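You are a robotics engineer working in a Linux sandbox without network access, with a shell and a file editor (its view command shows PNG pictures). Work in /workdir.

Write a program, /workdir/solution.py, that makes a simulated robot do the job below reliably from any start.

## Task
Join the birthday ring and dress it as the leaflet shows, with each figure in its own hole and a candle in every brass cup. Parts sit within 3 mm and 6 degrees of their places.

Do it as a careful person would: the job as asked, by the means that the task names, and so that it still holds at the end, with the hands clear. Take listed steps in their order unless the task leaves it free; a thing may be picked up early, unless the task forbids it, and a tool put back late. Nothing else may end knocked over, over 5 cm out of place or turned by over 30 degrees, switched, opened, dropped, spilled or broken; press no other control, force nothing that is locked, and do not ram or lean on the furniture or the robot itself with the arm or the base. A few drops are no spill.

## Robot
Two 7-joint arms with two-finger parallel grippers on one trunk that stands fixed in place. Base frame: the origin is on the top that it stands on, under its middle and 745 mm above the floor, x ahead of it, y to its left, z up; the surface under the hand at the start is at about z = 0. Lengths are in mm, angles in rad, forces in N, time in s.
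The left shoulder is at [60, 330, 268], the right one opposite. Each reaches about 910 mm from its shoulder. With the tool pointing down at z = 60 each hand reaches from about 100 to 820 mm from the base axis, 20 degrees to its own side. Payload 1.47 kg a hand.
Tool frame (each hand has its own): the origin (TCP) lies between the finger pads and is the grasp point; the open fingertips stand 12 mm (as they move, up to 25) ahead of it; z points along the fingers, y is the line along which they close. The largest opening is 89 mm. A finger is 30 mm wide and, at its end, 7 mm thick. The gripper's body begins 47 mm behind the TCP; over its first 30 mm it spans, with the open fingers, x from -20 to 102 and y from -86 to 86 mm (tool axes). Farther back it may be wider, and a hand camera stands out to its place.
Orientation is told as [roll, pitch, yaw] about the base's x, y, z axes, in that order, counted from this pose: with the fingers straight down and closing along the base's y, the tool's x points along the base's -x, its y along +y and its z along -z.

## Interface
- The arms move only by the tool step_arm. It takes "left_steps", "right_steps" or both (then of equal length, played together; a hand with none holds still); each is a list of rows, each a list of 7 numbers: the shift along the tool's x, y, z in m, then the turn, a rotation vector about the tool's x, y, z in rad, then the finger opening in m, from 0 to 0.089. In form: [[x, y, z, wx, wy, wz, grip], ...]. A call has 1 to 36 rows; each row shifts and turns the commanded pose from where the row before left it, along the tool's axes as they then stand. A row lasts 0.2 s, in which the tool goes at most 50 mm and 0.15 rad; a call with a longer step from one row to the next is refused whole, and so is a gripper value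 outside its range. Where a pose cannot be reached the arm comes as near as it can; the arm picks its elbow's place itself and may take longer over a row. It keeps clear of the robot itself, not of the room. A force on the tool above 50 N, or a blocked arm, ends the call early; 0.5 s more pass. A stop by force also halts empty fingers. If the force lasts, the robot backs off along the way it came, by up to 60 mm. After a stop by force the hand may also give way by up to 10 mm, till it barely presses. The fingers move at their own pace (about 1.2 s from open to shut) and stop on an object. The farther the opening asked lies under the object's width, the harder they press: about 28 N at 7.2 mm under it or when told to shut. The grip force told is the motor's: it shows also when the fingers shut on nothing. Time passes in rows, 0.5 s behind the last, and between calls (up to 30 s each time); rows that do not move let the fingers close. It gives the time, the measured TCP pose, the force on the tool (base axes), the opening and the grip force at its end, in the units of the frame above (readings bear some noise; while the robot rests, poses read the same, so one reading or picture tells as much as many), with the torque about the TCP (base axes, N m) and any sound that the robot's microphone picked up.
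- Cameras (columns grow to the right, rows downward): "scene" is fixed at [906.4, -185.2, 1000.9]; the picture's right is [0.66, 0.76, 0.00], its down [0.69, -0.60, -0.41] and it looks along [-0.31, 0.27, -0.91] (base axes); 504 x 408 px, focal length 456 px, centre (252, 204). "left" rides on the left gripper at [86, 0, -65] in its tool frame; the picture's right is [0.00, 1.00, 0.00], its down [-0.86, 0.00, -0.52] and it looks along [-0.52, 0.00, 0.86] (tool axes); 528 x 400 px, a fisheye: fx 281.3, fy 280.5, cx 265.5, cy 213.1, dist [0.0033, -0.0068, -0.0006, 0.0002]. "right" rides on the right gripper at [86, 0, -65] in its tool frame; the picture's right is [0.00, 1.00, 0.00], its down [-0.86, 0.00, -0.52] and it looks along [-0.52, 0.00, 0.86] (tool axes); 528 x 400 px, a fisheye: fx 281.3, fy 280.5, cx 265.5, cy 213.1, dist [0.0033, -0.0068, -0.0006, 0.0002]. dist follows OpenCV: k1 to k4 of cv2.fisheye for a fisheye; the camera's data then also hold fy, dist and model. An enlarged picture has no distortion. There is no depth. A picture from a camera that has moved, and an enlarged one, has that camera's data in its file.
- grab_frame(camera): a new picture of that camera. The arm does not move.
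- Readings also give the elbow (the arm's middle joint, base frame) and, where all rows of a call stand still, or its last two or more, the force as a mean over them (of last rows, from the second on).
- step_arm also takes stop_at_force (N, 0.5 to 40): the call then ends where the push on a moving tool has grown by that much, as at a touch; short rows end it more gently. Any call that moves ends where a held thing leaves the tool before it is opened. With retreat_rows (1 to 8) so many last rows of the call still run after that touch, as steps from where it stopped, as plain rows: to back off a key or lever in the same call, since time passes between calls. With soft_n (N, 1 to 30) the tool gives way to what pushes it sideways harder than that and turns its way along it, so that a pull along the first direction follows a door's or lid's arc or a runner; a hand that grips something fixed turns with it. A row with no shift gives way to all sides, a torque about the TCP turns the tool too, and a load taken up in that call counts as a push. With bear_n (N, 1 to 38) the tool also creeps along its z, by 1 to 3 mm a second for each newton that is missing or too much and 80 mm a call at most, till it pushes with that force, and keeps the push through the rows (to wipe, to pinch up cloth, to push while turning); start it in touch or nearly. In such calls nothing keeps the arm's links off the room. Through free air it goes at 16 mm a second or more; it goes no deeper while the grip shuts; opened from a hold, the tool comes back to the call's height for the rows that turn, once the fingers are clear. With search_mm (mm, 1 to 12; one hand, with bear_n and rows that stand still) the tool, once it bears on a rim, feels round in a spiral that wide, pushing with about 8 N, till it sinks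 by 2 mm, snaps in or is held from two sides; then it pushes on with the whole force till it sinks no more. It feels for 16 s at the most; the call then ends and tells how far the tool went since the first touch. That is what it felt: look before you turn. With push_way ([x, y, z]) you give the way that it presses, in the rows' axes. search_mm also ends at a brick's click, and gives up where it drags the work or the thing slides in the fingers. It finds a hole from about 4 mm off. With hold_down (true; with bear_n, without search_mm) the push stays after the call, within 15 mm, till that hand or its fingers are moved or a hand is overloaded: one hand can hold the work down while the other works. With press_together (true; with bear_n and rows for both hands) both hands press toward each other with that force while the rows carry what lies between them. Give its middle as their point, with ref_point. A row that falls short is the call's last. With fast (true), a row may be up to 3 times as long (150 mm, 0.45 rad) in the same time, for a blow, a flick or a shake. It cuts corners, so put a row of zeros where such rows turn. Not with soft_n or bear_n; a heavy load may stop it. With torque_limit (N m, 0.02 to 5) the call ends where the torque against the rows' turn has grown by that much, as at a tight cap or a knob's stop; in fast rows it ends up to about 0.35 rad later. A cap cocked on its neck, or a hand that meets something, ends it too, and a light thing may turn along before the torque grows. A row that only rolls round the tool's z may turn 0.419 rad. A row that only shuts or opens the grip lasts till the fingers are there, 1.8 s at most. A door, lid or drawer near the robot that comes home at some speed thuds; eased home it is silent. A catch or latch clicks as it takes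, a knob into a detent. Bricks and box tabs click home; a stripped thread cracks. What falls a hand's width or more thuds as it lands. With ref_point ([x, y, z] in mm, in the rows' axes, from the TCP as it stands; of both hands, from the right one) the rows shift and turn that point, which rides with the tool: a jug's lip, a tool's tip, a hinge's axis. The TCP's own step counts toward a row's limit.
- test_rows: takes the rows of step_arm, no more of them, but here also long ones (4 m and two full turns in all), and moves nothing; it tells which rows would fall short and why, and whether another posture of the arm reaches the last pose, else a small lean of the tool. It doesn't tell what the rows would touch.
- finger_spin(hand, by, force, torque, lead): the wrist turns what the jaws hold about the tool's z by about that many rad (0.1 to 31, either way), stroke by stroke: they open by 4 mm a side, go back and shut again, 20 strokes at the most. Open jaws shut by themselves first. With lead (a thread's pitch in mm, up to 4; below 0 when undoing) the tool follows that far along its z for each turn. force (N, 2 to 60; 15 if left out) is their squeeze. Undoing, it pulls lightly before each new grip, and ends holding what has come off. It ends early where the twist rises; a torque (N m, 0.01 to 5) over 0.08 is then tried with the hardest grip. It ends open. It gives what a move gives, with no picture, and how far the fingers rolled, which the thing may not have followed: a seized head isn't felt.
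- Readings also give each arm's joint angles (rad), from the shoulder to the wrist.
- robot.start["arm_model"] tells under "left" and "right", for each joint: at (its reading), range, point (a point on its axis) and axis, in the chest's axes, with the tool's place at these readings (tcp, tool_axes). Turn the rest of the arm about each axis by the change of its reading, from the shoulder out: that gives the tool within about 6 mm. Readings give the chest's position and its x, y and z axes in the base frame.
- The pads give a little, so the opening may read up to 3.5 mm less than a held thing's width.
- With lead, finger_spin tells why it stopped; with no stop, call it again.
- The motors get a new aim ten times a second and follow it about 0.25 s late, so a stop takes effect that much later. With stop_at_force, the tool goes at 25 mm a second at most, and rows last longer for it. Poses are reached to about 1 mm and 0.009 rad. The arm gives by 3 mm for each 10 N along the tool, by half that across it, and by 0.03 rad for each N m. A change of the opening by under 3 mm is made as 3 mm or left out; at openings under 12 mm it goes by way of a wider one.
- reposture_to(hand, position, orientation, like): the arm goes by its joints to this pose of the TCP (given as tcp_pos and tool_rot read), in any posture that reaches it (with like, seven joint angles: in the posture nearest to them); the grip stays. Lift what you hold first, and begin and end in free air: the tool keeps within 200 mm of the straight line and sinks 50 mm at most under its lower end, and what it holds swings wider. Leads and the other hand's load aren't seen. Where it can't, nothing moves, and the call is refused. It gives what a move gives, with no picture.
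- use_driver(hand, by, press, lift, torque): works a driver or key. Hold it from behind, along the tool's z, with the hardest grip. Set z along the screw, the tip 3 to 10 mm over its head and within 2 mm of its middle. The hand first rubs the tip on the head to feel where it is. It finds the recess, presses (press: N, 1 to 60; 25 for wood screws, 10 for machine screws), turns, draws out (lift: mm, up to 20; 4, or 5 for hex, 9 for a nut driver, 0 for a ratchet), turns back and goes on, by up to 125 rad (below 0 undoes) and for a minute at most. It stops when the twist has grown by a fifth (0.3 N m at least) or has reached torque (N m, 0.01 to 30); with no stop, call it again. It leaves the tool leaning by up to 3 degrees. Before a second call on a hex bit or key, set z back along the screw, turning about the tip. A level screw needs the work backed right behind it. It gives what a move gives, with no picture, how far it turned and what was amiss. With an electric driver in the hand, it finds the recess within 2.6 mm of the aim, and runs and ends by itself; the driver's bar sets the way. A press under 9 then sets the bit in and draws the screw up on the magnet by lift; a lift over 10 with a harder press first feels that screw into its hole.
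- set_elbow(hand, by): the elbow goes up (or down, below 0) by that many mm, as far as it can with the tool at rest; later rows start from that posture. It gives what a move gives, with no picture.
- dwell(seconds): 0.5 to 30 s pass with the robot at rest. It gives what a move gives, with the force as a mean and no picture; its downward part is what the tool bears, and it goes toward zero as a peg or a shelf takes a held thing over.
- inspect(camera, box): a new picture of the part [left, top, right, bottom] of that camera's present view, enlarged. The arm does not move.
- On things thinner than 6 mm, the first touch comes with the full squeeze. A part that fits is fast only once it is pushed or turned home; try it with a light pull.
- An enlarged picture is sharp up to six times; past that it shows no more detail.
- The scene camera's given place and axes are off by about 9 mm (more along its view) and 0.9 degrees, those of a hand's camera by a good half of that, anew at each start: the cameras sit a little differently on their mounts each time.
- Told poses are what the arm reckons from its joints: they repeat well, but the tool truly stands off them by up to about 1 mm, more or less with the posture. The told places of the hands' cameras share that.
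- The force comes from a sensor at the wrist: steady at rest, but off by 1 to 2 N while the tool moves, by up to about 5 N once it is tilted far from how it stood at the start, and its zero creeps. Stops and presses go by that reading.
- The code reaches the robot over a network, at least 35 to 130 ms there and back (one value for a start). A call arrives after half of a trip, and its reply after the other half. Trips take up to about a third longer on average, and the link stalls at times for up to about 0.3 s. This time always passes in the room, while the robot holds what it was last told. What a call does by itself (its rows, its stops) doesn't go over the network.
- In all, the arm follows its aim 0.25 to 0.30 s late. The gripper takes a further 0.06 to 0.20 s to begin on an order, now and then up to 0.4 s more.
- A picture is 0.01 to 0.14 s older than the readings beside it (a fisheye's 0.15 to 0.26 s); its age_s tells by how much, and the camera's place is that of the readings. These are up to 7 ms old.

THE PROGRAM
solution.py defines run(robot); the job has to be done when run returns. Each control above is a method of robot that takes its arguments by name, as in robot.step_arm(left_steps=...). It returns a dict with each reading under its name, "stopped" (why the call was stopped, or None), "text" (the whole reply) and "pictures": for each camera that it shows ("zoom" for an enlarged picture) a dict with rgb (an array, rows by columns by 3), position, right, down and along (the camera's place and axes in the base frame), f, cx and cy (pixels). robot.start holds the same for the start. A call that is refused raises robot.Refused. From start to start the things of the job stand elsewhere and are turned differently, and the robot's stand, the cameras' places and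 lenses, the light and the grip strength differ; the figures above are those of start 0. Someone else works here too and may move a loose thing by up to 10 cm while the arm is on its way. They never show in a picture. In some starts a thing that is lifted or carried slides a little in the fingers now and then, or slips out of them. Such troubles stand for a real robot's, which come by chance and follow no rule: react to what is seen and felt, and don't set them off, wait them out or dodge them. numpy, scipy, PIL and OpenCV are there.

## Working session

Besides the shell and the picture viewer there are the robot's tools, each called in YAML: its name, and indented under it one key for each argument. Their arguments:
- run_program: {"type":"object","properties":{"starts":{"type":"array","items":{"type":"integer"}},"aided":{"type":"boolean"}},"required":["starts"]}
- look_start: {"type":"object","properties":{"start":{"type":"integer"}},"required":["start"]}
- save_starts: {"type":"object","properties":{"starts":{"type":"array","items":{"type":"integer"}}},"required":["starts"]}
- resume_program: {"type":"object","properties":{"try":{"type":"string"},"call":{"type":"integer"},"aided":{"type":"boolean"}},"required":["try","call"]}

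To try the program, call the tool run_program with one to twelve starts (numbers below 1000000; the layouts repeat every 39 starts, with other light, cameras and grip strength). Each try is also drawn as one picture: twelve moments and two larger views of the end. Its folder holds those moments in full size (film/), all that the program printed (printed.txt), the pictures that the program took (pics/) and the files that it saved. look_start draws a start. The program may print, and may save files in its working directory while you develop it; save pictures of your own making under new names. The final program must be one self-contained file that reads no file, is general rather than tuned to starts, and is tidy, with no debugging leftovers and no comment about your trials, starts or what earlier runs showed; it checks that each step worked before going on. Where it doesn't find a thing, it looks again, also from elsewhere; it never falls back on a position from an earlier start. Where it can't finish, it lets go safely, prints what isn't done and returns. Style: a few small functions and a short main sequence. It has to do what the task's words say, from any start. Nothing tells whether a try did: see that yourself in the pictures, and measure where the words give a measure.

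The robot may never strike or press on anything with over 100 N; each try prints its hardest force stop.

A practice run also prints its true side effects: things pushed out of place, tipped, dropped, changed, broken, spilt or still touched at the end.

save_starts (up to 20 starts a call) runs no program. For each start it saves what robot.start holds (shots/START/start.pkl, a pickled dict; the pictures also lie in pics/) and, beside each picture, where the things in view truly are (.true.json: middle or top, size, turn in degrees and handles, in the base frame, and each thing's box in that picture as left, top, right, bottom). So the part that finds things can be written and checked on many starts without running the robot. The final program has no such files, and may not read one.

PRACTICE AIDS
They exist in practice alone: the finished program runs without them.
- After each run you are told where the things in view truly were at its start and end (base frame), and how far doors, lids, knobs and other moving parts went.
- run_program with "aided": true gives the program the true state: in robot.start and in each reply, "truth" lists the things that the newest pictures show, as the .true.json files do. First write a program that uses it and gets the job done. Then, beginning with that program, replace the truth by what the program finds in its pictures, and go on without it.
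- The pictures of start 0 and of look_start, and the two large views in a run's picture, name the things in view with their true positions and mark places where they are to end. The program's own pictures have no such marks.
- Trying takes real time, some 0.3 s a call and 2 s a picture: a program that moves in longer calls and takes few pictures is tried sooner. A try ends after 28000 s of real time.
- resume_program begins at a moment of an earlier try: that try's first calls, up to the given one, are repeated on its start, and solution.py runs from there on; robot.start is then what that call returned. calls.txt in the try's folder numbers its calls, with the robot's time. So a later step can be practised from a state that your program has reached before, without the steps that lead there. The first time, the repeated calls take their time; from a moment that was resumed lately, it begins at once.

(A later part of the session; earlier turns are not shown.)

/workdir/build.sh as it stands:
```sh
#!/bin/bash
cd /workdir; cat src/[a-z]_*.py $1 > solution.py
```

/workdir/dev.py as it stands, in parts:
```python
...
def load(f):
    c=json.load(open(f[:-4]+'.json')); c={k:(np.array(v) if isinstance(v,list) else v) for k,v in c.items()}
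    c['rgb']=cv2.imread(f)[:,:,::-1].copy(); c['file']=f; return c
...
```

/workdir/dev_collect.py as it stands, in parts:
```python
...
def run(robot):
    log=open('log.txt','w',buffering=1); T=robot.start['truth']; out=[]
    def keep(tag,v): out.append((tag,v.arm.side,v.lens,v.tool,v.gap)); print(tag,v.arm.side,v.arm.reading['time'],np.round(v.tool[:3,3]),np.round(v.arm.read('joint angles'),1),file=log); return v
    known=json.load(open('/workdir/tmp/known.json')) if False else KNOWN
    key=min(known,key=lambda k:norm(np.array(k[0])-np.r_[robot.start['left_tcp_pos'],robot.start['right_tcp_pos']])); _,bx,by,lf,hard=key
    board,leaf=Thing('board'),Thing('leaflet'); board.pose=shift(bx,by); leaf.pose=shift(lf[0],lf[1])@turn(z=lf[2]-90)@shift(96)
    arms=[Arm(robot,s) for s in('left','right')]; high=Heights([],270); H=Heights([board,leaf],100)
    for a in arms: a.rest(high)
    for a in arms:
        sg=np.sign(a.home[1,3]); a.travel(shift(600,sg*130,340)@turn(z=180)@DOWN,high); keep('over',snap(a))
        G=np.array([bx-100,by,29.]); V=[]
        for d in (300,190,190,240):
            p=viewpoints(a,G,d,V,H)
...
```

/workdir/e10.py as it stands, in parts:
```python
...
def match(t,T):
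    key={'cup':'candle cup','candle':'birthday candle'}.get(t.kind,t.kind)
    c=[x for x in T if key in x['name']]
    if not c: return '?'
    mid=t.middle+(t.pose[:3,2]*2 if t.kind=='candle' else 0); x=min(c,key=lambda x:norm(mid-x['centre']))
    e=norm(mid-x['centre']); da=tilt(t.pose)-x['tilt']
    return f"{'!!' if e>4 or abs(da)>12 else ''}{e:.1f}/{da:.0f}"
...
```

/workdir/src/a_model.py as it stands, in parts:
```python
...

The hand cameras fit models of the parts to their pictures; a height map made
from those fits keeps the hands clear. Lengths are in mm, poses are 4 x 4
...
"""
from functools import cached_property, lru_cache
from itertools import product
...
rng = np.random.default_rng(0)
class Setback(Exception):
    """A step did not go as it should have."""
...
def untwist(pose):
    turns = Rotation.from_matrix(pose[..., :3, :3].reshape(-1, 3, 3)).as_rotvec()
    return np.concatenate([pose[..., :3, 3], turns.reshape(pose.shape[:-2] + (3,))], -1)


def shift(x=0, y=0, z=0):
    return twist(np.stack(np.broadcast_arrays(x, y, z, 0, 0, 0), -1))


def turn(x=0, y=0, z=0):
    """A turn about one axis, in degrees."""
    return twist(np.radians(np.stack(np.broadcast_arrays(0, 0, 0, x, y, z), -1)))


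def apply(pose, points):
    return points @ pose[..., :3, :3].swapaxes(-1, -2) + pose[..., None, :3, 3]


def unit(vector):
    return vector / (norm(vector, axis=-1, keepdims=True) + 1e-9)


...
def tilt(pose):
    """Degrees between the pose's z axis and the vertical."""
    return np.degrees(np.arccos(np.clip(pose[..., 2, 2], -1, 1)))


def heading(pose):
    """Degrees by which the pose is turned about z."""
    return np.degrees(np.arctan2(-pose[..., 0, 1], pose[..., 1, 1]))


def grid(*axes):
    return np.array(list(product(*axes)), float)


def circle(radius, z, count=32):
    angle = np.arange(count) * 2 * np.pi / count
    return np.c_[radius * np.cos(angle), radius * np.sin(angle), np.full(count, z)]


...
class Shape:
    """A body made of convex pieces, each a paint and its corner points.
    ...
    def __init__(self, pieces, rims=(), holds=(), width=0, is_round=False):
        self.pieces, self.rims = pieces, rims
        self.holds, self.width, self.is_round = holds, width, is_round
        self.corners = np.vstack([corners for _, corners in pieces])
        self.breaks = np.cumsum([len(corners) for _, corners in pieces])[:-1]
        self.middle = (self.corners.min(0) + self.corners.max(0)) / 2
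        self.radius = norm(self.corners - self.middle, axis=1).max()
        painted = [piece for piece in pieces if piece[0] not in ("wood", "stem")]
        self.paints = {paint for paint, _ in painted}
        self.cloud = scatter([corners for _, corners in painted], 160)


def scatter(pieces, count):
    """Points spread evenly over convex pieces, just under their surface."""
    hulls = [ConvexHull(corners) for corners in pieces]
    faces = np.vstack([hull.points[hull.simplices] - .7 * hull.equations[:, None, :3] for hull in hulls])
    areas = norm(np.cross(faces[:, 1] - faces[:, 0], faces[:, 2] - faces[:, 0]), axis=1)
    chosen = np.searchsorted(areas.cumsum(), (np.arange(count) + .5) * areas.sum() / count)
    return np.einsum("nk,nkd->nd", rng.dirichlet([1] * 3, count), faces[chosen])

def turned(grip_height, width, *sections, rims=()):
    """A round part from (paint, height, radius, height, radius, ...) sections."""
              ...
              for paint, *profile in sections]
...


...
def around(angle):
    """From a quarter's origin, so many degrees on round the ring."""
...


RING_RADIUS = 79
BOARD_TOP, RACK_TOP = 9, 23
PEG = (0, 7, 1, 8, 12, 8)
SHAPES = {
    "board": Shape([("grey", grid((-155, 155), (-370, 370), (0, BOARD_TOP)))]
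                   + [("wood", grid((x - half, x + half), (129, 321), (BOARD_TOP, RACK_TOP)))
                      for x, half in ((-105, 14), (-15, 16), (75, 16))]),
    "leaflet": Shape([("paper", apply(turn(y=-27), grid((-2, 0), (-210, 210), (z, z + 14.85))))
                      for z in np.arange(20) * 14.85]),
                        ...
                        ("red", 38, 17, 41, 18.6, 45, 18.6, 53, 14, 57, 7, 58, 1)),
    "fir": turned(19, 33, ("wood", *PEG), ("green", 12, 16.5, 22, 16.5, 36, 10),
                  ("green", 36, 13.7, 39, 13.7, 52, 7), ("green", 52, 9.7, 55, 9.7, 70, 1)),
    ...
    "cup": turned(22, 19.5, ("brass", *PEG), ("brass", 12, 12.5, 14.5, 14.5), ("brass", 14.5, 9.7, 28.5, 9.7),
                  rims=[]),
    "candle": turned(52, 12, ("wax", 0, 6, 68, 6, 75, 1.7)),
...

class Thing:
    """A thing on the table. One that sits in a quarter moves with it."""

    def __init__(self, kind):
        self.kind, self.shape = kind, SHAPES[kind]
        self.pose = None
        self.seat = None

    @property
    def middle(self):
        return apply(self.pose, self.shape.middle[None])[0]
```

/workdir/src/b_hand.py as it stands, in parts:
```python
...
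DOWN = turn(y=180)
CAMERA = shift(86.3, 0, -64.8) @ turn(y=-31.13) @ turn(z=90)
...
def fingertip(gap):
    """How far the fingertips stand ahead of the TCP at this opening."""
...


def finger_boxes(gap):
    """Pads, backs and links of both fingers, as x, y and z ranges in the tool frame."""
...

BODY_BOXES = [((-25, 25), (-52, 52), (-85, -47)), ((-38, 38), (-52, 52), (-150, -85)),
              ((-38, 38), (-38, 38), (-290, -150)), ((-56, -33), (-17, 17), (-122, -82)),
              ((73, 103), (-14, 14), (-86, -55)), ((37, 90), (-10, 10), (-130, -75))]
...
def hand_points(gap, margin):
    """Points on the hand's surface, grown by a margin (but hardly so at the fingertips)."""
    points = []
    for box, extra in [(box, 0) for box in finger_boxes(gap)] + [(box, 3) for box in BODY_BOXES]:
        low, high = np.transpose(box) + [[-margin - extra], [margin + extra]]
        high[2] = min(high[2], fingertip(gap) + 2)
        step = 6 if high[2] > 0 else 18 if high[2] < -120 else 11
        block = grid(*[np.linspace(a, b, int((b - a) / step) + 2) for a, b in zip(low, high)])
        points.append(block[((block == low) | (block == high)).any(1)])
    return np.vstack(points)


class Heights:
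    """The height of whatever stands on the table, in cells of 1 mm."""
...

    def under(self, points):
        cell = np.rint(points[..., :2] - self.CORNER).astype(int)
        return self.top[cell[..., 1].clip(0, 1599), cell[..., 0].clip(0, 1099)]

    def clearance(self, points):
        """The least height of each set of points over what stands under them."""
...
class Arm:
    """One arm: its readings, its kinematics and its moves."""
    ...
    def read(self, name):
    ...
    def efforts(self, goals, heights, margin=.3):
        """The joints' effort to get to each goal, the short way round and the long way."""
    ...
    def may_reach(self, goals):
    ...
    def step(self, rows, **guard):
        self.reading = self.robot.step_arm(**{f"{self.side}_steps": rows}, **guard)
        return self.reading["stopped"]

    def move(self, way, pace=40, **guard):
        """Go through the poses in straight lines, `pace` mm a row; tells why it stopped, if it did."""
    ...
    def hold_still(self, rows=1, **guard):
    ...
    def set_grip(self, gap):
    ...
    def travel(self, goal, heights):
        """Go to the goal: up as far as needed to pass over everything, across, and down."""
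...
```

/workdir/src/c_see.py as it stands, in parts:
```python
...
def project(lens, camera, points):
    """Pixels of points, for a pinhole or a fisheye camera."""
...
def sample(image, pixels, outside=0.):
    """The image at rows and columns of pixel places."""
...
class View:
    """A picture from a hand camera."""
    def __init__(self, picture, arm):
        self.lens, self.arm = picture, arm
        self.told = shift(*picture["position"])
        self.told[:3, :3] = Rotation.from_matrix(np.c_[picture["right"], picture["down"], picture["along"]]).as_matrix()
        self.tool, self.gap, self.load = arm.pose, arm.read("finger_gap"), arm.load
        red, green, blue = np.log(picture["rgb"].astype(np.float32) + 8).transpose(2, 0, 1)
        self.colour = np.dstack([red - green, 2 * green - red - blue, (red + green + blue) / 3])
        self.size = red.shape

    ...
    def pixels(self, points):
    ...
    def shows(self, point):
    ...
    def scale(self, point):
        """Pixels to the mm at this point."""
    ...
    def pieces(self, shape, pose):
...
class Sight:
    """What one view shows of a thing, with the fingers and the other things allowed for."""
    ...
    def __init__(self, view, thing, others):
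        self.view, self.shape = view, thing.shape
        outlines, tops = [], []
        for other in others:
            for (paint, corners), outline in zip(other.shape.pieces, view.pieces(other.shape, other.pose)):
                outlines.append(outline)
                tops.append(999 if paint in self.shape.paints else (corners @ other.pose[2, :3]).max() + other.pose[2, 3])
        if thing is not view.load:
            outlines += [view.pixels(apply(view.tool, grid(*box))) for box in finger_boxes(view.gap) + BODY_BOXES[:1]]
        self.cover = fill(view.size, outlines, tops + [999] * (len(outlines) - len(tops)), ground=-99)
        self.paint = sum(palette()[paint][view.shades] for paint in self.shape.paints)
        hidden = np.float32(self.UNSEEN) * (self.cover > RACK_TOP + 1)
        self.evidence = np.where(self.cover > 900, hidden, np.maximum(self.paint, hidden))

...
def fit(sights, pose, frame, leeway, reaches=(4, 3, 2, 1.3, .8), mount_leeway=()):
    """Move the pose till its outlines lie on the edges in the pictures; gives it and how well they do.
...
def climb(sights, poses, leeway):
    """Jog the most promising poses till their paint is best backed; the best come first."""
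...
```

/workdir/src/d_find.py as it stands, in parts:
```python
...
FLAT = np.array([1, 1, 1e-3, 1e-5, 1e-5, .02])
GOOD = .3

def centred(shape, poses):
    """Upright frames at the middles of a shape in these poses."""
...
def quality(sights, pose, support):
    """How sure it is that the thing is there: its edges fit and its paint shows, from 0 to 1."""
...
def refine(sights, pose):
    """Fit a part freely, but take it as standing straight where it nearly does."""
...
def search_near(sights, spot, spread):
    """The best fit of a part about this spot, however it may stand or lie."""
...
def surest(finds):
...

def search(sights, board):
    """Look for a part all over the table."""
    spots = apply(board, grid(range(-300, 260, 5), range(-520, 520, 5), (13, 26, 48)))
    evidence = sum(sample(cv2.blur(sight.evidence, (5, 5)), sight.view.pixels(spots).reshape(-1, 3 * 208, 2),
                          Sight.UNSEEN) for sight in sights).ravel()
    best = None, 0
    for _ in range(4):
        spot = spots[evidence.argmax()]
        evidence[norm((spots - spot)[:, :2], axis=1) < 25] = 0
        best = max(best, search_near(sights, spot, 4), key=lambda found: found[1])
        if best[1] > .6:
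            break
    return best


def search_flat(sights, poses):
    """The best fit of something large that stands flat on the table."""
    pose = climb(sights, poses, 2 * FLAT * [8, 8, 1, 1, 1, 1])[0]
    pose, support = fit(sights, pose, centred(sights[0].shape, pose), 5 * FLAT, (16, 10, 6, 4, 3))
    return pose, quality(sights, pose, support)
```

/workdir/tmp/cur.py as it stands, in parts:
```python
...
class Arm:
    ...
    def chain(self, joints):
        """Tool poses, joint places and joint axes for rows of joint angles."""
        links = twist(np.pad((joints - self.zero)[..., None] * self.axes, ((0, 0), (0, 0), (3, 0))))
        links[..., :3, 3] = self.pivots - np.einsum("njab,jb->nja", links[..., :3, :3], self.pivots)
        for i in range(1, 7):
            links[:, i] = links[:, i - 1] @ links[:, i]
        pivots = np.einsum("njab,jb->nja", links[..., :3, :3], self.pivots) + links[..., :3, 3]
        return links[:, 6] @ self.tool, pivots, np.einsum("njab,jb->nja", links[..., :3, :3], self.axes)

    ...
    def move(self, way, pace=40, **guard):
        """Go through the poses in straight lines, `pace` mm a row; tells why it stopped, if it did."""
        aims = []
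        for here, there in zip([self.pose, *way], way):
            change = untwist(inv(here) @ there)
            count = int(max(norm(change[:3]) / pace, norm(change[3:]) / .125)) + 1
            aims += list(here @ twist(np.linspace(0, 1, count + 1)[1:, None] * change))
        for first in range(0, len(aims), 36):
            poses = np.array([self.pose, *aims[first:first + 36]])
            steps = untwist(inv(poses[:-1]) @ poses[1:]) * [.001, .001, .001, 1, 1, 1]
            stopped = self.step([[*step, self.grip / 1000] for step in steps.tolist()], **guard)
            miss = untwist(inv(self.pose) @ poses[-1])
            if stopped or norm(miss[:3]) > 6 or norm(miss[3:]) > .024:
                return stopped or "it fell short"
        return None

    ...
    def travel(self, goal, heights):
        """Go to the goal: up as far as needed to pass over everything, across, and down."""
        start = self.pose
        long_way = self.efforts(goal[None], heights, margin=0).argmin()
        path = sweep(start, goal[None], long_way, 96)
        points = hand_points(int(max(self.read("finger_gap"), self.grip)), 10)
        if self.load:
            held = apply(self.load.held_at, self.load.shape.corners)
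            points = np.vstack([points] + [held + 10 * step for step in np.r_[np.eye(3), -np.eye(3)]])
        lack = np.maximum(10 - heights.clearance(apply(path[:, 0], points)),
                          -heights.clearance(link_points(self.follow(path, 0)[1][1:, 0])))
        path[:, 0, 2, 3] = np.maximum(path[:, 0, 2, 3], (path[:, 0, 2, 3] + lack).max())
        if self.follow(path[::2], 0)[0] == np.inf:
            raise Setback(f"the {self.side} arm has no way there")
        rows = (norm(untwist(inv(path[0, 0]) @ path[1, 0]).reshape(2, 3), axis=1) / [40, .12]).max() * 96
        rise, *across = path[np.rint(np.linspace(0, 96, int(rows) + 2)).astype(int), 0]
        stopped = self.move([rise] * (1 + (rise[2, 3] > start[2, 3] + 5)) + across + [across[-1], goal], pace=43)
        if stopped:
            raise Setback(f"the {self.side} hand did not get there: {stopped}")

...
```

```bash
cd /workdir && python3 - <<'E'
p='src/a_model.py';s=open(p).read()
s=s.replace("rims=[]),","rims=[circle(7.7, 28.5, 24)]),")
s=s.replace('"fir": turned(19, 33,','"fir": turned(37.5, 27.4,')
s=s.replace('''from functools import''','''from collections import namedtuple
from functools import''')
s=s.replace('''        self.cloud = scatter([corners for _, corners in painted], 160)
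''','''        self.cloud = scatter([corners for _, corners in painted], 160)

    @cached_property
    def rests(self):
        """The poses in which it stays put on a level surface, the upright one first."""
        tipped = turn(y=np.arange(-1, 170 if self.is_round else 2)) @ shift(*-self.middle)
        heights = -apply(tipped, self.corners)[..., 2].min(1)
        return [shift(z=heights[i]) @ tipped[i] for i in range(1, len(tipped) - 1)
                if heights[i] == heights[max(i - 12, 0):i + 13].min()]
''')
a=s.index('class Thing:')
s=s[:a]+'''QUARTERS = ("green", "yellow", "red", "blue")
FIGURES = ("toadstool", "fir", "acorn", "gnome")

# The leaflet's steps in their order: what goes where, counted from which quarter.
Place = namedtuple("Place", "kind quarter offset")
PLACES = ([Place(kind, quarter, around(90)) for quarter, kind in zip(QUARTERS, QUARTERS[1:])]
          + [Place("cup", quarter, around(-22.5) @ shift(z=8)) for quarter in QUARTERS]
          + [Place(kind, quarter, around(22.5) @ shift(z=8)) for quarter, kind in zip(QUARTERS, FIGURES)]
          + [Place("candle", quarter, around(-22.5) @ shift(z=22)) for quarter in QUARTERS])


class Thing:
    """A thing on the table. It has no pose while it is missing or in a hand."""

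    def __init__(self, kind, shape=None):
        self.kind, self.shape = kind, shape or SHAPES[kind]
        self.pose = self.place = self.held_at = None
        self.stands_free = False

    @property
    def middle(self):
        return apply(self.pose, self.shape.middle[None])[0]

    @property
    def points(self):
        return apply(self.pose, self.shape.corners)
'''
s=s.replace('''}


QUARTERS''','''}
QUARTERS''')
open(p,'w').write(s)

p='src/b_hand.py';s=open(p).read()
s=s.replace("high[2] = min(high[2], fingertip(gap) + 2)","high[2] = min(high[2], fingertip(gap) + margin / 2)")
s=s.replace("grown by a margin (but hardly so at the fingertips)","grown by a margin (by half of it at the fingertips)")
s=s.replace('''    def under(self, points):
        cell = np.rint(points[..., :2] - self.CORNER).astype(int)
        return self.top[cell[..., 1].clip(0, 1599), cell[..., 0].clip(0, 1099)]
''','''    def cells(self, points):
        cell = np.rint(points[..., :2] - self.CORNER).astype(int)
        return cell[..., 1].clip(0, 1599), cell[..., 0].clip(0, 1099)

    def under(self, points):
        return self.top[self.cells(points)]

    def room(self, points):
        """How far the bare board stretches around each point."""
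        return cv2.distanceTransform(np.uint8(abs(self.top - BOARD_TOP) < 1), cv2.DIST_L2, 3)[self.cells(points)]
''')
s=s.replace('''        return self.reading["stopped"]
''','''        if self.load and self.read("finger_gap") < self.load.shape.width - 5:
            raise Setback(f"the {self.load.kind} has slipped")
        return self.reading["stopped"]
''')
open(p,'w').write(s)

p='src/c_see.py';s=open(p).read()
s=s.replace('''for box in finger_boxes(view.gap) + BODY_BOXES[:1]]
''','''for box in finger_boxes(view.gap) + BODY_BOXES[:1]]
            outlines += view.pieces(view.load.shape, view.tool @ view.load.held_at) if view.load else []
''')
open(p,'w').write(s)

p='src/d_find.py';s=open(p).read()
a=s.index('def search(');b=s.index('def search_flat')
s=s[:a]+'''def search(sights, board):
    """Fits of a part at the likeliest spots all over the table, the surest first."""
    spots = apply(board, grid(range(-300, 260, 5), range(-520, 520, 5), (13, 26, 48)))
    evidence = sum(sample(cv2.blur(sight.evidence, (5, 5)), sight.view.pixels(spots).reshape(112, -1, 2),
                          Sight.UNSEEN) for sight in sights).ravel()
    finds = []
    while len(finds) < 5 and all(sureness < SURE for _, sureness in finds):
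        spot = spots[evidence.argmax()]
        evidence[norm((spots - spot)[:, :2], axis=1) < 25] = 0
        nearest = sorted((sight for sight in sights if sight.view.shows(spot)), key=lambda sight: -sight.view.scale(spot))
        finds.append(search_near(nearest[:5], spot, 4))
    return sorted(finds, key=lambda found: -found[1])


'''+s[b:]
s=s.replace("GOOD = .3","LIKELY, GOOD, SURE = .3, .5, .6")
open(p,'w').write(s)
E
cat > src/e_table.py <<'E'


# ----------------------------------------------------------------- the table

def viewpoint(arm, target, distance, earlier, heights):
    """A pose from which the arm's camera sees the target from a new side, if there is one."""
    yaw, lean, off = grid(np.arange(0, 360, 30) + rng.uniform(0, 30), (-20, 0, 20), (8, 18, 28)).T
    poses = (shift(*target) @ turn(z=yaw) @ turn(y=-lean) @ DOWN @ shift(*-CAMERA[:3, 3])
             @ turn(y=-off) @ shift(z=-distance) @ turn(y=off))
    rays = unit((poses @ CAMERA)[:, :3, 3] - target)
    hidden = heights.clearance(target + rays[:, None] * np.linspace(50, distance, 30)[:, None]) < 0
    cost = abs(lean) / 40 + 3 * np.maximum(.75 - rays[:, 2], 0) + 3 * hidden
    for view in earlier:
        apart = np.degrees(np.arccos((rays @ unit(view.camera[:3, 3] - target)).clip(-1, 1)))
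        cost += np.maximum(50 - apart, 0) / 8
    points = apply(poses, hand_points(int(arm.grip), 10))
    free = arm.may_reach(poses) & (heights.clearance(points) > 10) & (points[..., 2].min(1) > 90)
    return easiest(arm, poses, np.where(free, cost, np.inf), heights, strain=.3)[1]


def easiest(arm, poses, costs, heights, strain=.1):
    """The cost and the pose that is cheapest once the way there is counted in; no pose if none can be reached."""
    able = np.isfinite(costs) & arm.may_reach(poses)
    if not able.any():
        return np.inf, None
    costs = costs[able] + strain * arm.efforts(poses[able], heights).min(0)
    return costs.min(), poses[able][costs.argmin()] if costs.min() < np.inf else None


def snap(arm, target=None, radius=None):
    """A picture from the arm's camera; with a radius, an enlarged one of what lies about the target."""
    if not radius:
        return View(arm.robot.grab_frame(camera=arm.side)["pictures"][arm.side], arm)
    arm.hold_still()
    camera, size = arm.pose @ CAMERA, np.array(arm.lens["rgb"].shape[1::-1])
    half = arm.lens["f"] * np.arctan(radius / norm(target - camera[:3, 3]))
    middle = project(arm.lens, camera, target).clip(0, size)
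    box = np.r_[(middle - half).clip(0), (middle + half).clip(0, size)]
    return View(arm.robot.inspect(camera=arm.side, box=box.astype(int).tolist())["pictures"]["zoom"], arm)


class Table:
    """Where everything stands, and the looking that keeps this up to date."""

    def __init__(self, robot):
        self.arms = [Arm(robot, side) for side in ("left", "right")]
        self.board, self.leaflet = Thing("board"), Thing("leaflet")
        self.parts = [Thing(kind) for kind in (*QUARTERS, *FIGURES, *["cup"] * 4, *["candle"] * 4)]
        self.quarters = dict(zip(QUARTERS, self.parts))
        self.green = self.quarters["green"]
        self.green.place = Place("green", "green", np.eye(4))
        self.calibrated = False

    def known(self, *without):
        things = [self.board, self.leaflet, *self.parts]
        return [thing for thing in things if thing.pose is not None and thing not in without]

    def loose(self, *without):
        return [part for part in self.known(self.board, self.leaflet, *without) if not part.place]

    def joined(self):
        return [quarter for quarter in self.quarters.values() if quarter.place]

    def unfilled(self):
        return [place for place in PLACES if not any(part.place is place for part in self.parts)]

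    def centre(self):
        return (self.green.pose @ shift(-RING_RADIUS, 0, 20))[:3, 3]

    def goal(self, place):
        """Where a part belongs. The last quarter shares any misfit between its two joints."""
        if place.kind != QUARTERS[-1]:
            return self.quarters[place.quarter].pose @ place.offset
        start, end = (self.quarters[place.quarter].pose @ around(45))[:3, 3], (self.green.pose @ around(-45))[:3, 3]
        along = np.degrees(np.arctan2(*(end - start)[1::-1]))
        return shift(*(start + end) / 2) @ turn(z=along - 90) @ shift(RING_RADIUS * (1 - .5 ** .5))

    def heights(self, *without, floor=0):
        return Heights(self.known(*without), floor if self.calibrated or self.leaflet.pose is not None else 270)

    def sights(self, views, thing, *without):
        return [Sight(view, thing, self.known(thing, *without)) for view in views]

    def rest(self, *arms):
        for arm in arms:
            arm.rest(self.heights(floor=TALLEST))

    def go(self, arm, pose):
        """Send an arm to a pose, with the other one out of its way. An empty hand keeps high."""
        self.rest(*[other for other in self.arms if other is not arm])
        arm.travel(pose, self.heights(floor=0 if arm.load else TALLEST))

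    def look(self, target, distance, count, radius=None, arms=None):
        """Pictures of the target from several sides, by the nearer arm as far as it can."""
        views, heights = [], self.heights()
        for arm in arms or sorted(self.arms, key=lambda arm: norm(arm.home[:3, 3] - target)):
            while len(views) < count and (pose := viewpoint(arm, target, distance, views, heights)) is not None:
                self.go(arm, pose)
                views.append(snap(arm, target, radius))
        if not views:
            raise Setback("no camera gets a view of the spot")
        return views

    def calibrate(self):
        """Find the large things, then each camera's true seat by looking at the green quarter."""
        views = []
        self.rest(*self.arms)
        for arm in self.arms:
            self.go(arm, shift(60, -.75 * arm.home[1, 3]) @ arm.home)
            views.append(snap(arm))
            ahead = views[-1].pixels(grid(range(400, 650, 10), range(-300, 250, 10), [BOARD_TOP]))
            arm.grey = np.median(sample(views[-1].colour, ahead[None])[0], 0)
        self.find_large_things(views)
        for arm in self.arms:
            views = [view for distance in (280, 190)
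                     for view in self.look(self.green.middle, distance, 2, 90, [arm])]
            self.green.pose, support = fit(self.sights(views, self.green), self.green.pose, self.green.pose, 9 * FLAT,
                                           (14, 14, 10, 8, 6, 4, 3, 2, 1, 1, .7, .7), (6, 6, 10, .012, .012, .012))
            if support < SURE:
                arm.mount = np.eye(4)
                raise Setback(f"the {arm.side} camera cannot make out the green quarter")
        self.calibrated = True

    def find_large_things(self, views):
        x, y = grid(range(340, 740, 20), range(-300, 300, 20)).T
        self.board.pose = search_flat([Sight(view, self.board, []) for view in views], shift(x, y))
        x, y, yaw = grid(range(-360, -140, 20), range(-240, 240, 20), (-20, -10, 0, 10, 20)).T
        self.leaflet.pose = search_flat([Sight(view, self.leaflet, []) for view in views],
                                        self.board.pose @ shift(x, y) @ turn(z=yaw))
        if self.green.pose is None:
            self.green.pose = self.board.pose @ shift(z=BOARD_TOP)
        ring, span = self.ring(), 180 // len(self.joined())
        x, y, yaw = grid(range(-135, 136, 15), range(-135, 136, 15), range(-span, span, 15)).T
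        frame = centred(ring.shape, ring.pose)
        self.shift_ring(search_flat([Sight(view, ring, [self.leaflet]) for view in views],
                                    frame @ shift(x, y) @ turn(z=yaw) @ inv(frame) @ ring.pose))

    def survey(self):
        """Look over the whole table, follow what has moved and find what is missing."""
        views = []
        for y in (-330, -110, 110, 330):
            views += self.look(apply(self.board.pose, rng.normal([[-10, y, 20]], [30, 20, 0]))[0], 300, 3)
        self.find_large_things(views)
        for part in self.loose():
            if refine(self.sights(views, part), part.pose)[1] < GOOD:
                part.pose = None
        for part in self.parts:
            if part.pose is None:
                self.find(part, views)

    def find(self, part, views):
        for part.pose, sureness in search(self.sights(views, part), self.board.pose):
            if sureness > SURE or sureness > LIKELY and self.locate(part):
                return
        part.pose = None

    def locate(self, part):
        """Look closely at where a loose part is thought to be, and tell whether it is there."""
        views = self.look(part.middle, 200, 3, part.shape.radius + 45)
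        sights = self.sights(views, part)
        pose, sureness = surest([refine(sights, part.pose), search_near(sights, part.middle, 6)])
        part.pose = pose if sureness > GOOD else None
        return part.pose is not None

    def ring(self):
        """The joined quarters as one thing."""
        members = [(quarter.shape, inv(self.green.pose) @ quarter.pose) for quarter in self.joined()]
        ring = Thing("ring", Shape([(paint, apply(pose, corners)) for shape, pose in members
                                    for paint, corners in shape.pieces],
                                   [apply(pose, rim) for shape, pose in members for rim in shape.rims]))
        ring.pose = self.green.pose
        return ring

    def shift_ring(self, green_pose):
        change = green_pose @ inv(self.green.pose)
        for part in self.parts:
            if part.place:
                part.pose = change @ part.pose

    def follow_ring(self, views):
        """The ring lies loose, so every use of it begins with fitting it anew."""
        ring = self.ring()
        sights = self.sights(views, ring, *self.joined())
        pose, support = fit(sights, ring.pose, centred(ring.shape, ring.pose), 3 * FLAT, (8, 5, 3, 2, 1.3, .8))
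        if quality(sights, pose, support) < GOOD:
            raise Setback("the ring is not where it was")
        self.shift_ring(pose)

    def sits(self, part, views):
        """Whether the pictures show the part down in its place."""
        pose, sureness = refine(self.sights(views, part), part.pose)
        off = norm(apply(pose, part.shape.middle[None]) - part.middle)
        return sureness > GOOD and off < 3 and tilt(pose) < 6

    def check_ring(self):
        """Look whether all that has been put in place is there."""
        views = self.look(self.centre(), 250, 3, 125)
        self.follow_ring(views)
        for quarter in self.joined():
            quarter.pose = fit(self.sights(views, quarter), quarter.pose, quarter.pose, FLAT, (2, 1.3, .8))[0]
        for part in self.parts[1:]:
            if part.place:
                part.pose = self.goal(part.place) if part.shape.is_round else part.pose
                if not (self.sits(part, views) or self.sits(part, self.look(part.middle, 200, 3, 80))):
                    part.pose = part.place = None
                    raise Setback(f"a {part.kind} does not sit in its place")

    def berths(self, part, rest):
        """Poses for setting a part down on the board, with room around it and clear of the ring."""
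        x, y, yaw, side = rng.uniform([-150, -370, 0, 0], [150, 370, 360, 2], (3000, 4)).T
        poses = self.board.pose @ shift(x, y, BOARD_TOP) @ turn(z=yaw) @ rest
        poses = poses @ turn(z=180 * (side > 1) * part.shape.is_round)
        points = apply(poses, part.shape.corners[::3])
        from_ring = norm((points - self.centre())[..., :2], axis=2).min(1)
        room = np.minimum(self.heights(part).room(points).min(1), from_ring - SITE)
        best = np.argsort(from_ring / 8 - np.minimum(room, 45))[:60]
        return poses[best[room[best] > 8]]
E
cat > src/f_work.py <<'E'


# ------------------------------------------------------------------ handling

Plan = namedtuple("Plan", "cost arm tool held_at")
PLAY, HOVER = 12, 32


@lru_cache(None)
def grips(shape):
    """The ways to hold a shape: how much each is disliked, and the shape's pose in the tool frame."""
    tip, ways = fingertip(shape.width), []
    choices = (grid(range(-100, 101, 10), (-12, -8, 0, 8, 12), (3, 5, 8, 12)) if shape.is_round
               else grid(range(-20, 21, 10), [0], (4, 7)))
    for hold, (lean, aside, depth) in product(shape.holds, choices):
        held_at = inv(hold @ turn(y=lean) @ DOWN @ shift(aside, 0, depth - tip))
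        x, y, z = apply(held_at, shape.corners).T
        if not ((abs(y) > shape.width / 2 + 1.5) & (abs(x) < 17) & (z < tip + 2)).any():
            off_middle = norm((hold[:3, 3] - shape.middle)[:2])
            ways.append(((aside / 10) ** 2 + 5 / depth + off_middle / 40, held_at))
    return ways


def likenesses(shape, pose):
    """All the poses in which a shape looks as it does in this one."""
    if not shape.is_round:
        return pose[None]
    if tilt(pose) > .5:
        pose = shift(*pose[:3, 3]) @ turn(z=np.degrees(np.arctan2(pose[1, 2], pose[0, 2]))) @ turn(y=tilt(pose))
    return pose @ turn(z=np.arange(0, 360, 15))


def awkwardness(tools):
    """A cost for leaning the hand; its fingers have to close along a fairly level line."""
    lean, slant = tilt(tools @ DOWN), abs(tools[:, 2, 1])
    return np.where((lean < 72) & (slant < .45), (lean / 35) ** 2 + lean / 60 + 3 * slant, np.inf)


def crowding(tools, shape, heights):
    """The awkwardness of each tool pose, with a cost for coming near anything."""
    costs = awkwardness(tools)
    for margin, price in ((1, np.inf), (2.5, 2), (5, .8), (9, .4)):
        able = np.flatnonzero(costs < np.inf)
        points = np.vstack([hand_points(shape.width + play, margin) for play in (0, PLAY)])
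        costs[able[heights.clearance(apply(tools[able], points)) < 0]] += price
    return costs


def best_plan(table, part, goals):
    """The best way for one arm to take the part and set it into one of the goals, if there is any."""
    heights, starts = table.heights(part), likenesses(part.shape, part.pose)
    ways = [(dislike + rng.uniform(0, .2), held_at, starts @ inv(held_at), goals @ inv(held_at))
            for dislike, held_at in grips(part.shape)]
    bounds = [dislike + awkwardness(takes).min() + awkwardness(puts).min(initial=np.inf)
              for dislike, _, takes, puts in ways]
    best = Plan(np.inf, None, None, None)
    for i in np.argsort(bounds):
        dislike, held_at, takes, puts = ways[i]
        if bounds[i] + .5 >= best.cost:
            break
        take_costs = crowding(takes, part.shape, heights)
        if dislike + take_costs.min() >= best.cost:
            continue
        put_costs = crowding(puts, part.shape, heights)
        for arm in table.arms:
            if dislike + take_costs.min() + put_costs.min() + .3 < best.cost:
                cost, tool = easiest(arm, takes, take_costs, heights)
                cost += dislike + (easiest(arm, puts, put_costs, heights)[0] if cost < np.inf else 0)
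                best = Plan(cost, arm, tool, held_at) if cost < best.cost else best
    return best if best.arm else None


def raised(tool, height):
    """The tool pose drawn up, in the plane between the fingers."""
    up = unit(np.eye(3)[2] - tool[2, 1] * tool[:3, 1])
    return shift(*up * height / up[2]) @ tool


def take(table, part, plan):
    """Hover over the part, make sure of it, grip it and lift it."""
    arm, tool, shape = plan.arm, plan.tool, part.shape
    arm.grip = shape.width + PLAY
    fingertips = apply(tool, hand_points(arm.grip, 0))[:, 2].min()
    height = part.points[:, 2].max() + 15 - fingertips
    table.go(arm, raised(tool, height))
    sights = table.sights([snap(arm, part.middle, shape.radius + 25)], part)
    pose, support = fit(sights, part.pose, centred(shape, part.pose), [.3, .3, .03, 1e-4, 1e-4, .003])
    if quality(sights, pose, support) < GOOD or norm(centred(shape, pose) - centred(shape, part.pose)) > 4:
        raise Setback(f"the {part.kind} is not where it was")
    tool = pose @ inv(part.pose) @ tool
    arm.move([raised(tool, height)])
    if arm.move([tool], pace=5, stop_at_force=5):
        if norm((arm.pose - tool)[:3, 3]) > 3:
            raise Setback(f"the hand met something on its way to the {part.kind}")
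        arm.move([raised(arm.pose, 1)])
    arm.set_grip(0)
    if abs(arm.read("finger_gap") - shape.width) > 4:
        raise Setback(f"the fingers did not shut on the {part.kind}")
    arm.load, part.held_at, part.pose = part, plan.held_at, None
    arm.move([raised(arm.pose, HOVER)], pace=12)


def see_load(arm):
    """Find how the part lies in the fingers."""
    part, pose = arm.load, arm.pose @ arm.load.held_at
    view = snap(arm, centred(part.shape, pose)[:3, 3], part.shape.radius + 12)
    sights, pads = [Sight(view, part, [])], view.tool @ shift(z=fingertip(part.shape.width) - 7)
    pose, support = fit(sights, view.tool @ part.held_at, pads, [1, .3, 1, .01, .06, .02], (6, 4, 3, 2, 1.3, .8, .5))
    if quality(sights, pose, support) < GOOD:
        raise Setback(f"the {part.kind} has shifted in the fingers")
    part.held_at = inv(view.tool) @ pose


def best_tool(table, arm, goals):
    """The best tool pose that brings the load into one of the goals."""
    heights, tools = table.heights(), goals @ inv(arm.load.held_at)
    tool = easiest(arm, tools, crowding(tools, arm.load.shape, heights), heights)[1]
    if tool is None:
        raise Setback(f"there is no way to set the {arm.load.kind} down")
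    return tool


def line_up(table, arm, place):
    """Hover over the place till the load and the ring, seen together, are in line; gives the pose to go down to."""
    for looks in range(5):
        tool = best_tool(table, arm, likenesses(arm.load.shape, table.goal(place)))
        off = norm(untwist(inv(arm.pose) @ shift(z=HOVER) @ tool).reshape(2, 3), axis=1)
        if looks and (off < [3, .05]).all():
            arm.move([shift(z=HOVER) @ tool])
            return tool
        table.go(arm, shift(z=HOVER) @ tool)
        see_load(arm)
        table.follow_ring([snap(arm, (table.goal(place) @ shift(z=20))[:3, 3], 110)])
    raise Setback(f"the {arm.load.kind} does not come into line with its place")


def let_go(arm):
    part, arm.load = arm.load, None
    part.pose = arm.pose @ part.held_at
    arm.set_grip(part.shape.width + PLAY)
    arm.move([raised(arm.pose, HOVER)], pace=12)


def insert(table, arm, place):
    """Lower the load into its place and press it home; if it catches, line it up anew."""
    part = arm.load
    for _ in range(4):
        tool = line_up(table, arm, place)
        arm.move([shift(z=-1) @ tool], pace=3, stop_at_force=5)
        arm.hold_still(3, bear_n=8, push_way=(-arm.pose[2, :3]).tolist())
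        if (arm.pose - tool)[2, 3] < 3:
            let_go(arm)
            part.pose, part.place = table.goal(place), place
            return table.check_ring()
        arm.move([shift(z=HOVER) @ tool], pace=8)
    raise Setback(f"the {part.kind} does not go into its place")


def set_down(table, arm, berths):
    """Lower the load onto a free spot till it touches."""
    tool = best_tool(table, arm, berths)
    table.go(arm, shift(z=HOVER / 2) @ tool)
    goal = tool @ arm.load.held_at
    see_load(arm)
    tool = best_tool(table, arm, goal[None])
    arm.move([shift(z=HOVER / 2) @ tool])
    arm.move([shift(z=-5) @ tool], pace=2, stop_at_force=3)
    let_go(arm)


def move_aside(table, part):
    """Move a part to a free spot, as upright as it can be set there; tells whether there was a way."""
    for rest in part.shape.rests:
        berths = table.berths(part, rest)
        if tilt(rest) < tilt(part.pose) + 20 and (plan := best_plan(table, part, berths)):
            take(table, part, plan)
            set_down(table, plan.arm, berths)
            part.stands_free = tilt(rest) < 1
            return True
    return False


def in_the_way(table, part):
    """The loose parts that lie on this one or on the ring's site, the uppermost first."""
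    def covers(other):
        points = apply(part.pose, part.shape.cloud)
        return other.middle[2] > part.middle[2] and (Heights([other]).under(points) > points[:, 2]).mean() > .05

    return sorted((other for other in table.loose(part)
                   if covers(other) or norm((other.points - table.centre())[:, :2], axis=1).min() < SITE),
                  key=lambda other: -other.middle[2])


def advance(table, place):
    """Fill the place, or else do one move that makes way for that."""
    goal = table.goal(place)
    part = min((part for part in table.loose() if part.kind == place.kind), default=None,
               key=lambda part: norm(part.middle - goal[:3, 3]))
    if not part or not table.locate(part):
        raise Setback(f"a {place.kind} is missing")
    movers = in_the_way(table, part)
    if not movers:
        if plan := best_plan(table, part, likenesses(part.shape, goal)):
            take(table, part, plan)
            return insert(table, plan.arm, place)
        gaps = {other: min(norm(other.middle - spot) for spot in (part.middle, goal[:3, 3])) for other in table.loose(part)}
        movers = sorted((other for other in gaps if gaps[other] < 150), key=gaps.get)
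        movers.insert(len(movers) * part.stands_free, part)
    for mover in movers:
        if mover is not part and not table.locate(mover):
            raise Setback(f"a {mover.kind} is missing")
        if move_aside(table, mover):
            return
    raise Setback(f"there is no way to take the {part.kind}")


def free_hands(table):
    """After a setback, set down whatever a hand still holds and draw the hands back."""
    for arm in table.arms:
        if arm.load and arm.read("finger_gap") > 5:
            put_away(table, arm)
        arm.load = None
        if arm.grip == 0:
            arm.set_grip(arm.read("finger_gap") + PLAY)
        if arm.pose[2, 3] < 150:
            arm.move([raised(arm.pose, 60)], pace=12)
    table.rest(*table.arms)


def put_away(table, arm):
    """Lower a load that cannot be used till it touches, over a free spot if there is a way to one."""
    part = arm.load
    try:
        berths = np.concatenate([table.berths(part, rest) for rest in part.shape.rests])
        table.go(arm, shift(z=HOVER) @ best_tool(table, arm, berths))
    except Setback as setback:
        print(f"Setback: {setback}.")
    arm.load = None
    arm.move([shift(z=-150) @ arm.pose], pace=3, stop_at_force=3)
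    arm.set_grip(part.shape.width + PLAY)


# ------------------------------------------------------------------- the job

def run(robot):
    table, in_order = Table(robot), False
    for _ in range(60):
        try:
            if not in_order:
                free_hands(table) if table.calibrated else table.calibrate()
                table.survey()
                in_order = True
            if not table.unfilled():
                break
            advance(table, table.unfilled()[0])
        except Setback as setback:
            print(f"Setback: {setback}.")
            in_order = False
    free_hands(table)
    for place in table.unfilled():
        print(f"Not done: the {place.kind} at the {place.quarter} quarter.")
E
python3 - <<'E'
p='/workdir/src/d_find.py';s=open(p).read()
a=s.index('def search_flat')
s=s[:a]+'''def search_flat(sights, poses):
    """The best fit of something large that stands flat on the table."""
    pose = climb(sights, poses, 2 * FLAT * [8, 8, 1, 1, 1, 1])[0]
    pose, support = fit(sights, pose, centred(sights[0].shape, pose), 5 * FLAT, (16, 10, 6, 4, 3))
    if quality(sights, pose, support) < .2:
        raise Setback("the board, the leaflet or the ring cannot be made out")
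    return pose
'''
open(p,'w').write(s)
p='/workdir/src/a_model.py';s=open(p).read()
s=s.replace("RING_RADIUS = 79\nBOARD_TOP, RACK_TOP = 9, 23","RING_RADIUS, SITE = 79, 110\nBOARD_TOP, RACK_TOP, TALLEST = 9, 23, 85")
open(p,'w').write(s)
E
cd /workdir && python3 -c "
from off import *
for k,s in SHAPES.items():
    if s.width: print(k,[round(tilt(r)) for r in s.rests],len(grips(s)))
"; ls dev_*; grep -n "KNOWN" solution.py | cut -c1-100
```

```text
green [0] 60
yellow [0] 60
red [0] 60
blue [0] 60
toadstool [0, 75] 420
fir [0, 100] 252
gnome [0, 93] 420
acorn [0, 84] 420
cup [0, 64, 109] 66
candle [0, 90] 420
dev_collect.py
479:    known=json.load(open('/workdir/tmp/known.json')) if False else KNOWN
506:KNOWN=[[[414.6, 206.1, 290.1, 454.3, -88.3, 279.9], 525.0, -50.0, [253.0, -50.0, 90], [[560.0, 2
```

```bash
cd /workdir && cat > dev_trace.py <<'E'


import pickle, time, traceback, builtins
class D: t=0; n=0; table=None; q=0; sup=0; truth=[]; calls=0; depth=0
def r(x,k=1): return np.round(x,k).tolist()
def log(*a): print(f"{D.t:6.0f} c{D.calls} v{D.n}",*a,file=D.log)
def desc(p): return None if p is None else f"{r(p[:3,3])} t{tilt(p):.0f} h{heading(p):.1f}"
def vs(t,pose=None):
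    pose=t.pose if pose is None else pose
    key={'cup':'candle cup','candle':'birthday candle'}.get(t.kind,t.kind)
    c=[x for x in D.truth if key in x['name']]
    if not c or pose is None: return ''
    mid=apply(pose,t.shape.middle[None])[0]+(pose[:3,2]*2 if t.kind=='candle' else 0); x=min(c,key=lambda x:norm(mid-x['centre']))
    return f"[err {r(mid-x['centre'])} true tilt {x['tilt']}]"
class Spy:
    def __init__(s,rb): s.rb=rb; s.start=rb.start; s.Refused=rb.Refused
    def __getattr__(s,n):
        def f(**k):
            D.calls+=1; o=getattr(s.rb,n)(**k); D.t=o.get('time',D.t); D.truth=o.get('truth') or D.truth
            if o.get('stopped') or 'bear_n' in k or 'hud' in o.get('text',''):
                side='left' if 'left_steps' in k else 'right'
                log('  ',n,{a:b for a,b in k.items() if a in('bear_n','stop_at_force')},'stopped:',o.get('stopped'),o.get(side+'_tcp_pos'),o.get(side+'_force'),o.get(side+'_finger_gap'),o.get('sound',''))
            return o
        return f
def wrap(owner,name,after=None,before=None):
    g=globals(); f=getattr(owner,name) if owner else g[name]
    def w(*a,**k):
        b=before(*a,**k) if before else None; t0=time.process_time()
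        try: o=f(*a,**k)
        except Setback as e:
            if not hasattr(e,'seen'): e.seen=1; log('!! SETBACK in',name,e,f'q={D.q:.2f}')
            raise
        D.dt=time.process_time()-t0
        if after: after(o,b,*a,**k)
        return o
    setattr(owner,name,w) if owner else g.__setitem__(name,w)
def rec(v,b,arm,target=None,radius=None):
    D.n+=1; T=D.table; lens={k:x for k,x in v.lens.items() if k!='rgb'}
    jpg=cv2.imencode('.jpg',v.lens['rgb'],[cv2.IMWRITE_JPEG_QUALITY,96,cv2.IMWRITE_JPEG_SAMPLING_FACTOR,cv2.IMWRITE_JPEG_SAMPLING_FACTOR_444])[1]
    things=[T.board,T.leaflet,*T.parts]
    pickle.dump(dict(n=D.n,side=arm.side,lens=lens,jpg=jpg,tool=v.tool,gap=v.gap,mount=arm.mount,grey=arm.grey,target=target,radius=radius,truth=D.truth,why=[f.name for f in traceback.extract_stack()],
        load=things.index(arm.load) if arm.load else None,world=[(t.kind,t.pose,bool(t.place),t.held_at) for t in things]),D.rec); D.rec.flush()
def delta(a,b,frame): return r(untwist(inv(frame)@b@inv(a)@frame)*[1,1,1,57.3,57.3,57.3])
wrap(None,'snap',rec)
wrap(None,'quality',lambda o,b,s,p,sup:(setattr(D,'q',o),setattr(D,'sup',sup),setattr(D,'pose',p)))
wrap(None,'surest',lambda o,b,f:setattr(D,'q',o[1]))
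wrap(None,'refine',lambda o,b,*a:setattr(D,'ref',o))
wrap(Table,'__init__',lambda o,b,T,rb:setattr(D,'table',T))
wrap(Table,'calibrate',lambda o,b,T:log('calibrated',desc(T.green.pose),vs(T.green),[r(untwist(a.mount)*[1,1,1,57,57,57]) for a in T.arms]))
wrap(Table,'find',lambda o,b,T,p,v:log('  find',p.kind,desc(p.pose),vs(p)) if T.surveyed or p.pose is None or tilt(p.pose)>10 else None)
Table.surveyed=False
wrap(Table,'survey',lambda o,b,T:(setattr(T,'surveyed',True),log('survey',f'{D.dt:.0f}s board',desc(T.board.pose),'leaflet',desc(T.leaflet.pose))))
wrap(Table,'locate',lambda o,b,T,p:log('  locate',p.kind,desc(p.pose),f'q={D.q:.2f}',vs(p)))
wrap(Table,'follow_ring',lambda o,b,T,v:log('  ring',len(v),delta(b,T.green.pose,shift(*T.centre())),f'q={D.q:.2f}'),lambda T,v:T.green.pose)
wrap(Table,'sits',lambda o,b,T,p,v:log('  sits',o,p.kind,r(apply(D.ref[0],p.shape.middle[None])[0]-p.middle),f't{tilt(D.ref[0]):.0f} q={D.ref[1]:.2f}',vs(p)) if not o or p is D.last else None)
wrap(Table,'check_ring'); wrap(Table,'look'); wrap(Arm,'travel'); wrap(Arm,'step')
wrap(Arm,'move',lambda o,b,a,w,**k:log('   fell short',a.side,r(untwist(inv(a.pose)@w[-1]),2),r(a.read('joint angles'),2)) if o=='it fell short' else None)
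wrap(None,'advance',None,lambda T,p:log('== advance',p.kind,p.quarter))
def planned(o,b,T,p,g):
    if not o: return log('  no plan',p.kind,len(g),f'{D.dt:.0f}s')
    h=inv(p.shape.holds[0])@inv(o.held_at)
    log('  plan',p.kind,len(g),o.arm.side,f'cost {o.cost:.1f} lean {tilt(o.tool@DOWN):.0f} phi {tilt(h@DOWN):.0f} hold at {r(inv(h)[:3,3],0)} {D.dt:.0f}s')
wrap(None,'best_plan',planned)
wrap(None,'take',lambda o,b,T,p,pl:(setattr(D,'last',p),log('  took',p.kind,delta(b,D.pose,centred(p.shape,b)),f'q={D.q:.2f} gap',pl.arm.read('finger_gap'))),lambda T,p,pl:p.pose)
wrap(None,'see_load',lambda o,b,a:log('  load',delta(b,a.load.held_at,shift(z=15)),f'q={D.q:.2f} gap',a.read('finger_gap'),vs(a.load,a.pose@a.load.held_at)),lambda a:a.load.held_at)
wrap(None,'line_up',lambda o,b,T,a,p:log('  lined up',r(o[:3,3]),f'lean {tilt(o@DOWN):.0f}',r(a.read('joint angles'))))
for n in ('insert','set_down','best_tool','move_aside','put_away'): wrap(None,n,None,(lambda n:lambda *a:log('  ',n) if n not in('insert','best_tool') else None)(n))
_run=run
def run(robot):
    D.log=open('log.txt','w',buffering=1); D.rec=open('rec.pkl','wb'); D.last=None; cv2.setNumThreads(1)
    try: _run(Spy(robot))
    except Exception: log(traceback.format_exc()); raise
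    log('END',f'cpu {time.process_time():.0f}s')
E
./build.sh dev_trace.py; python3 -c "import solution"
```

```text
(no output)
```

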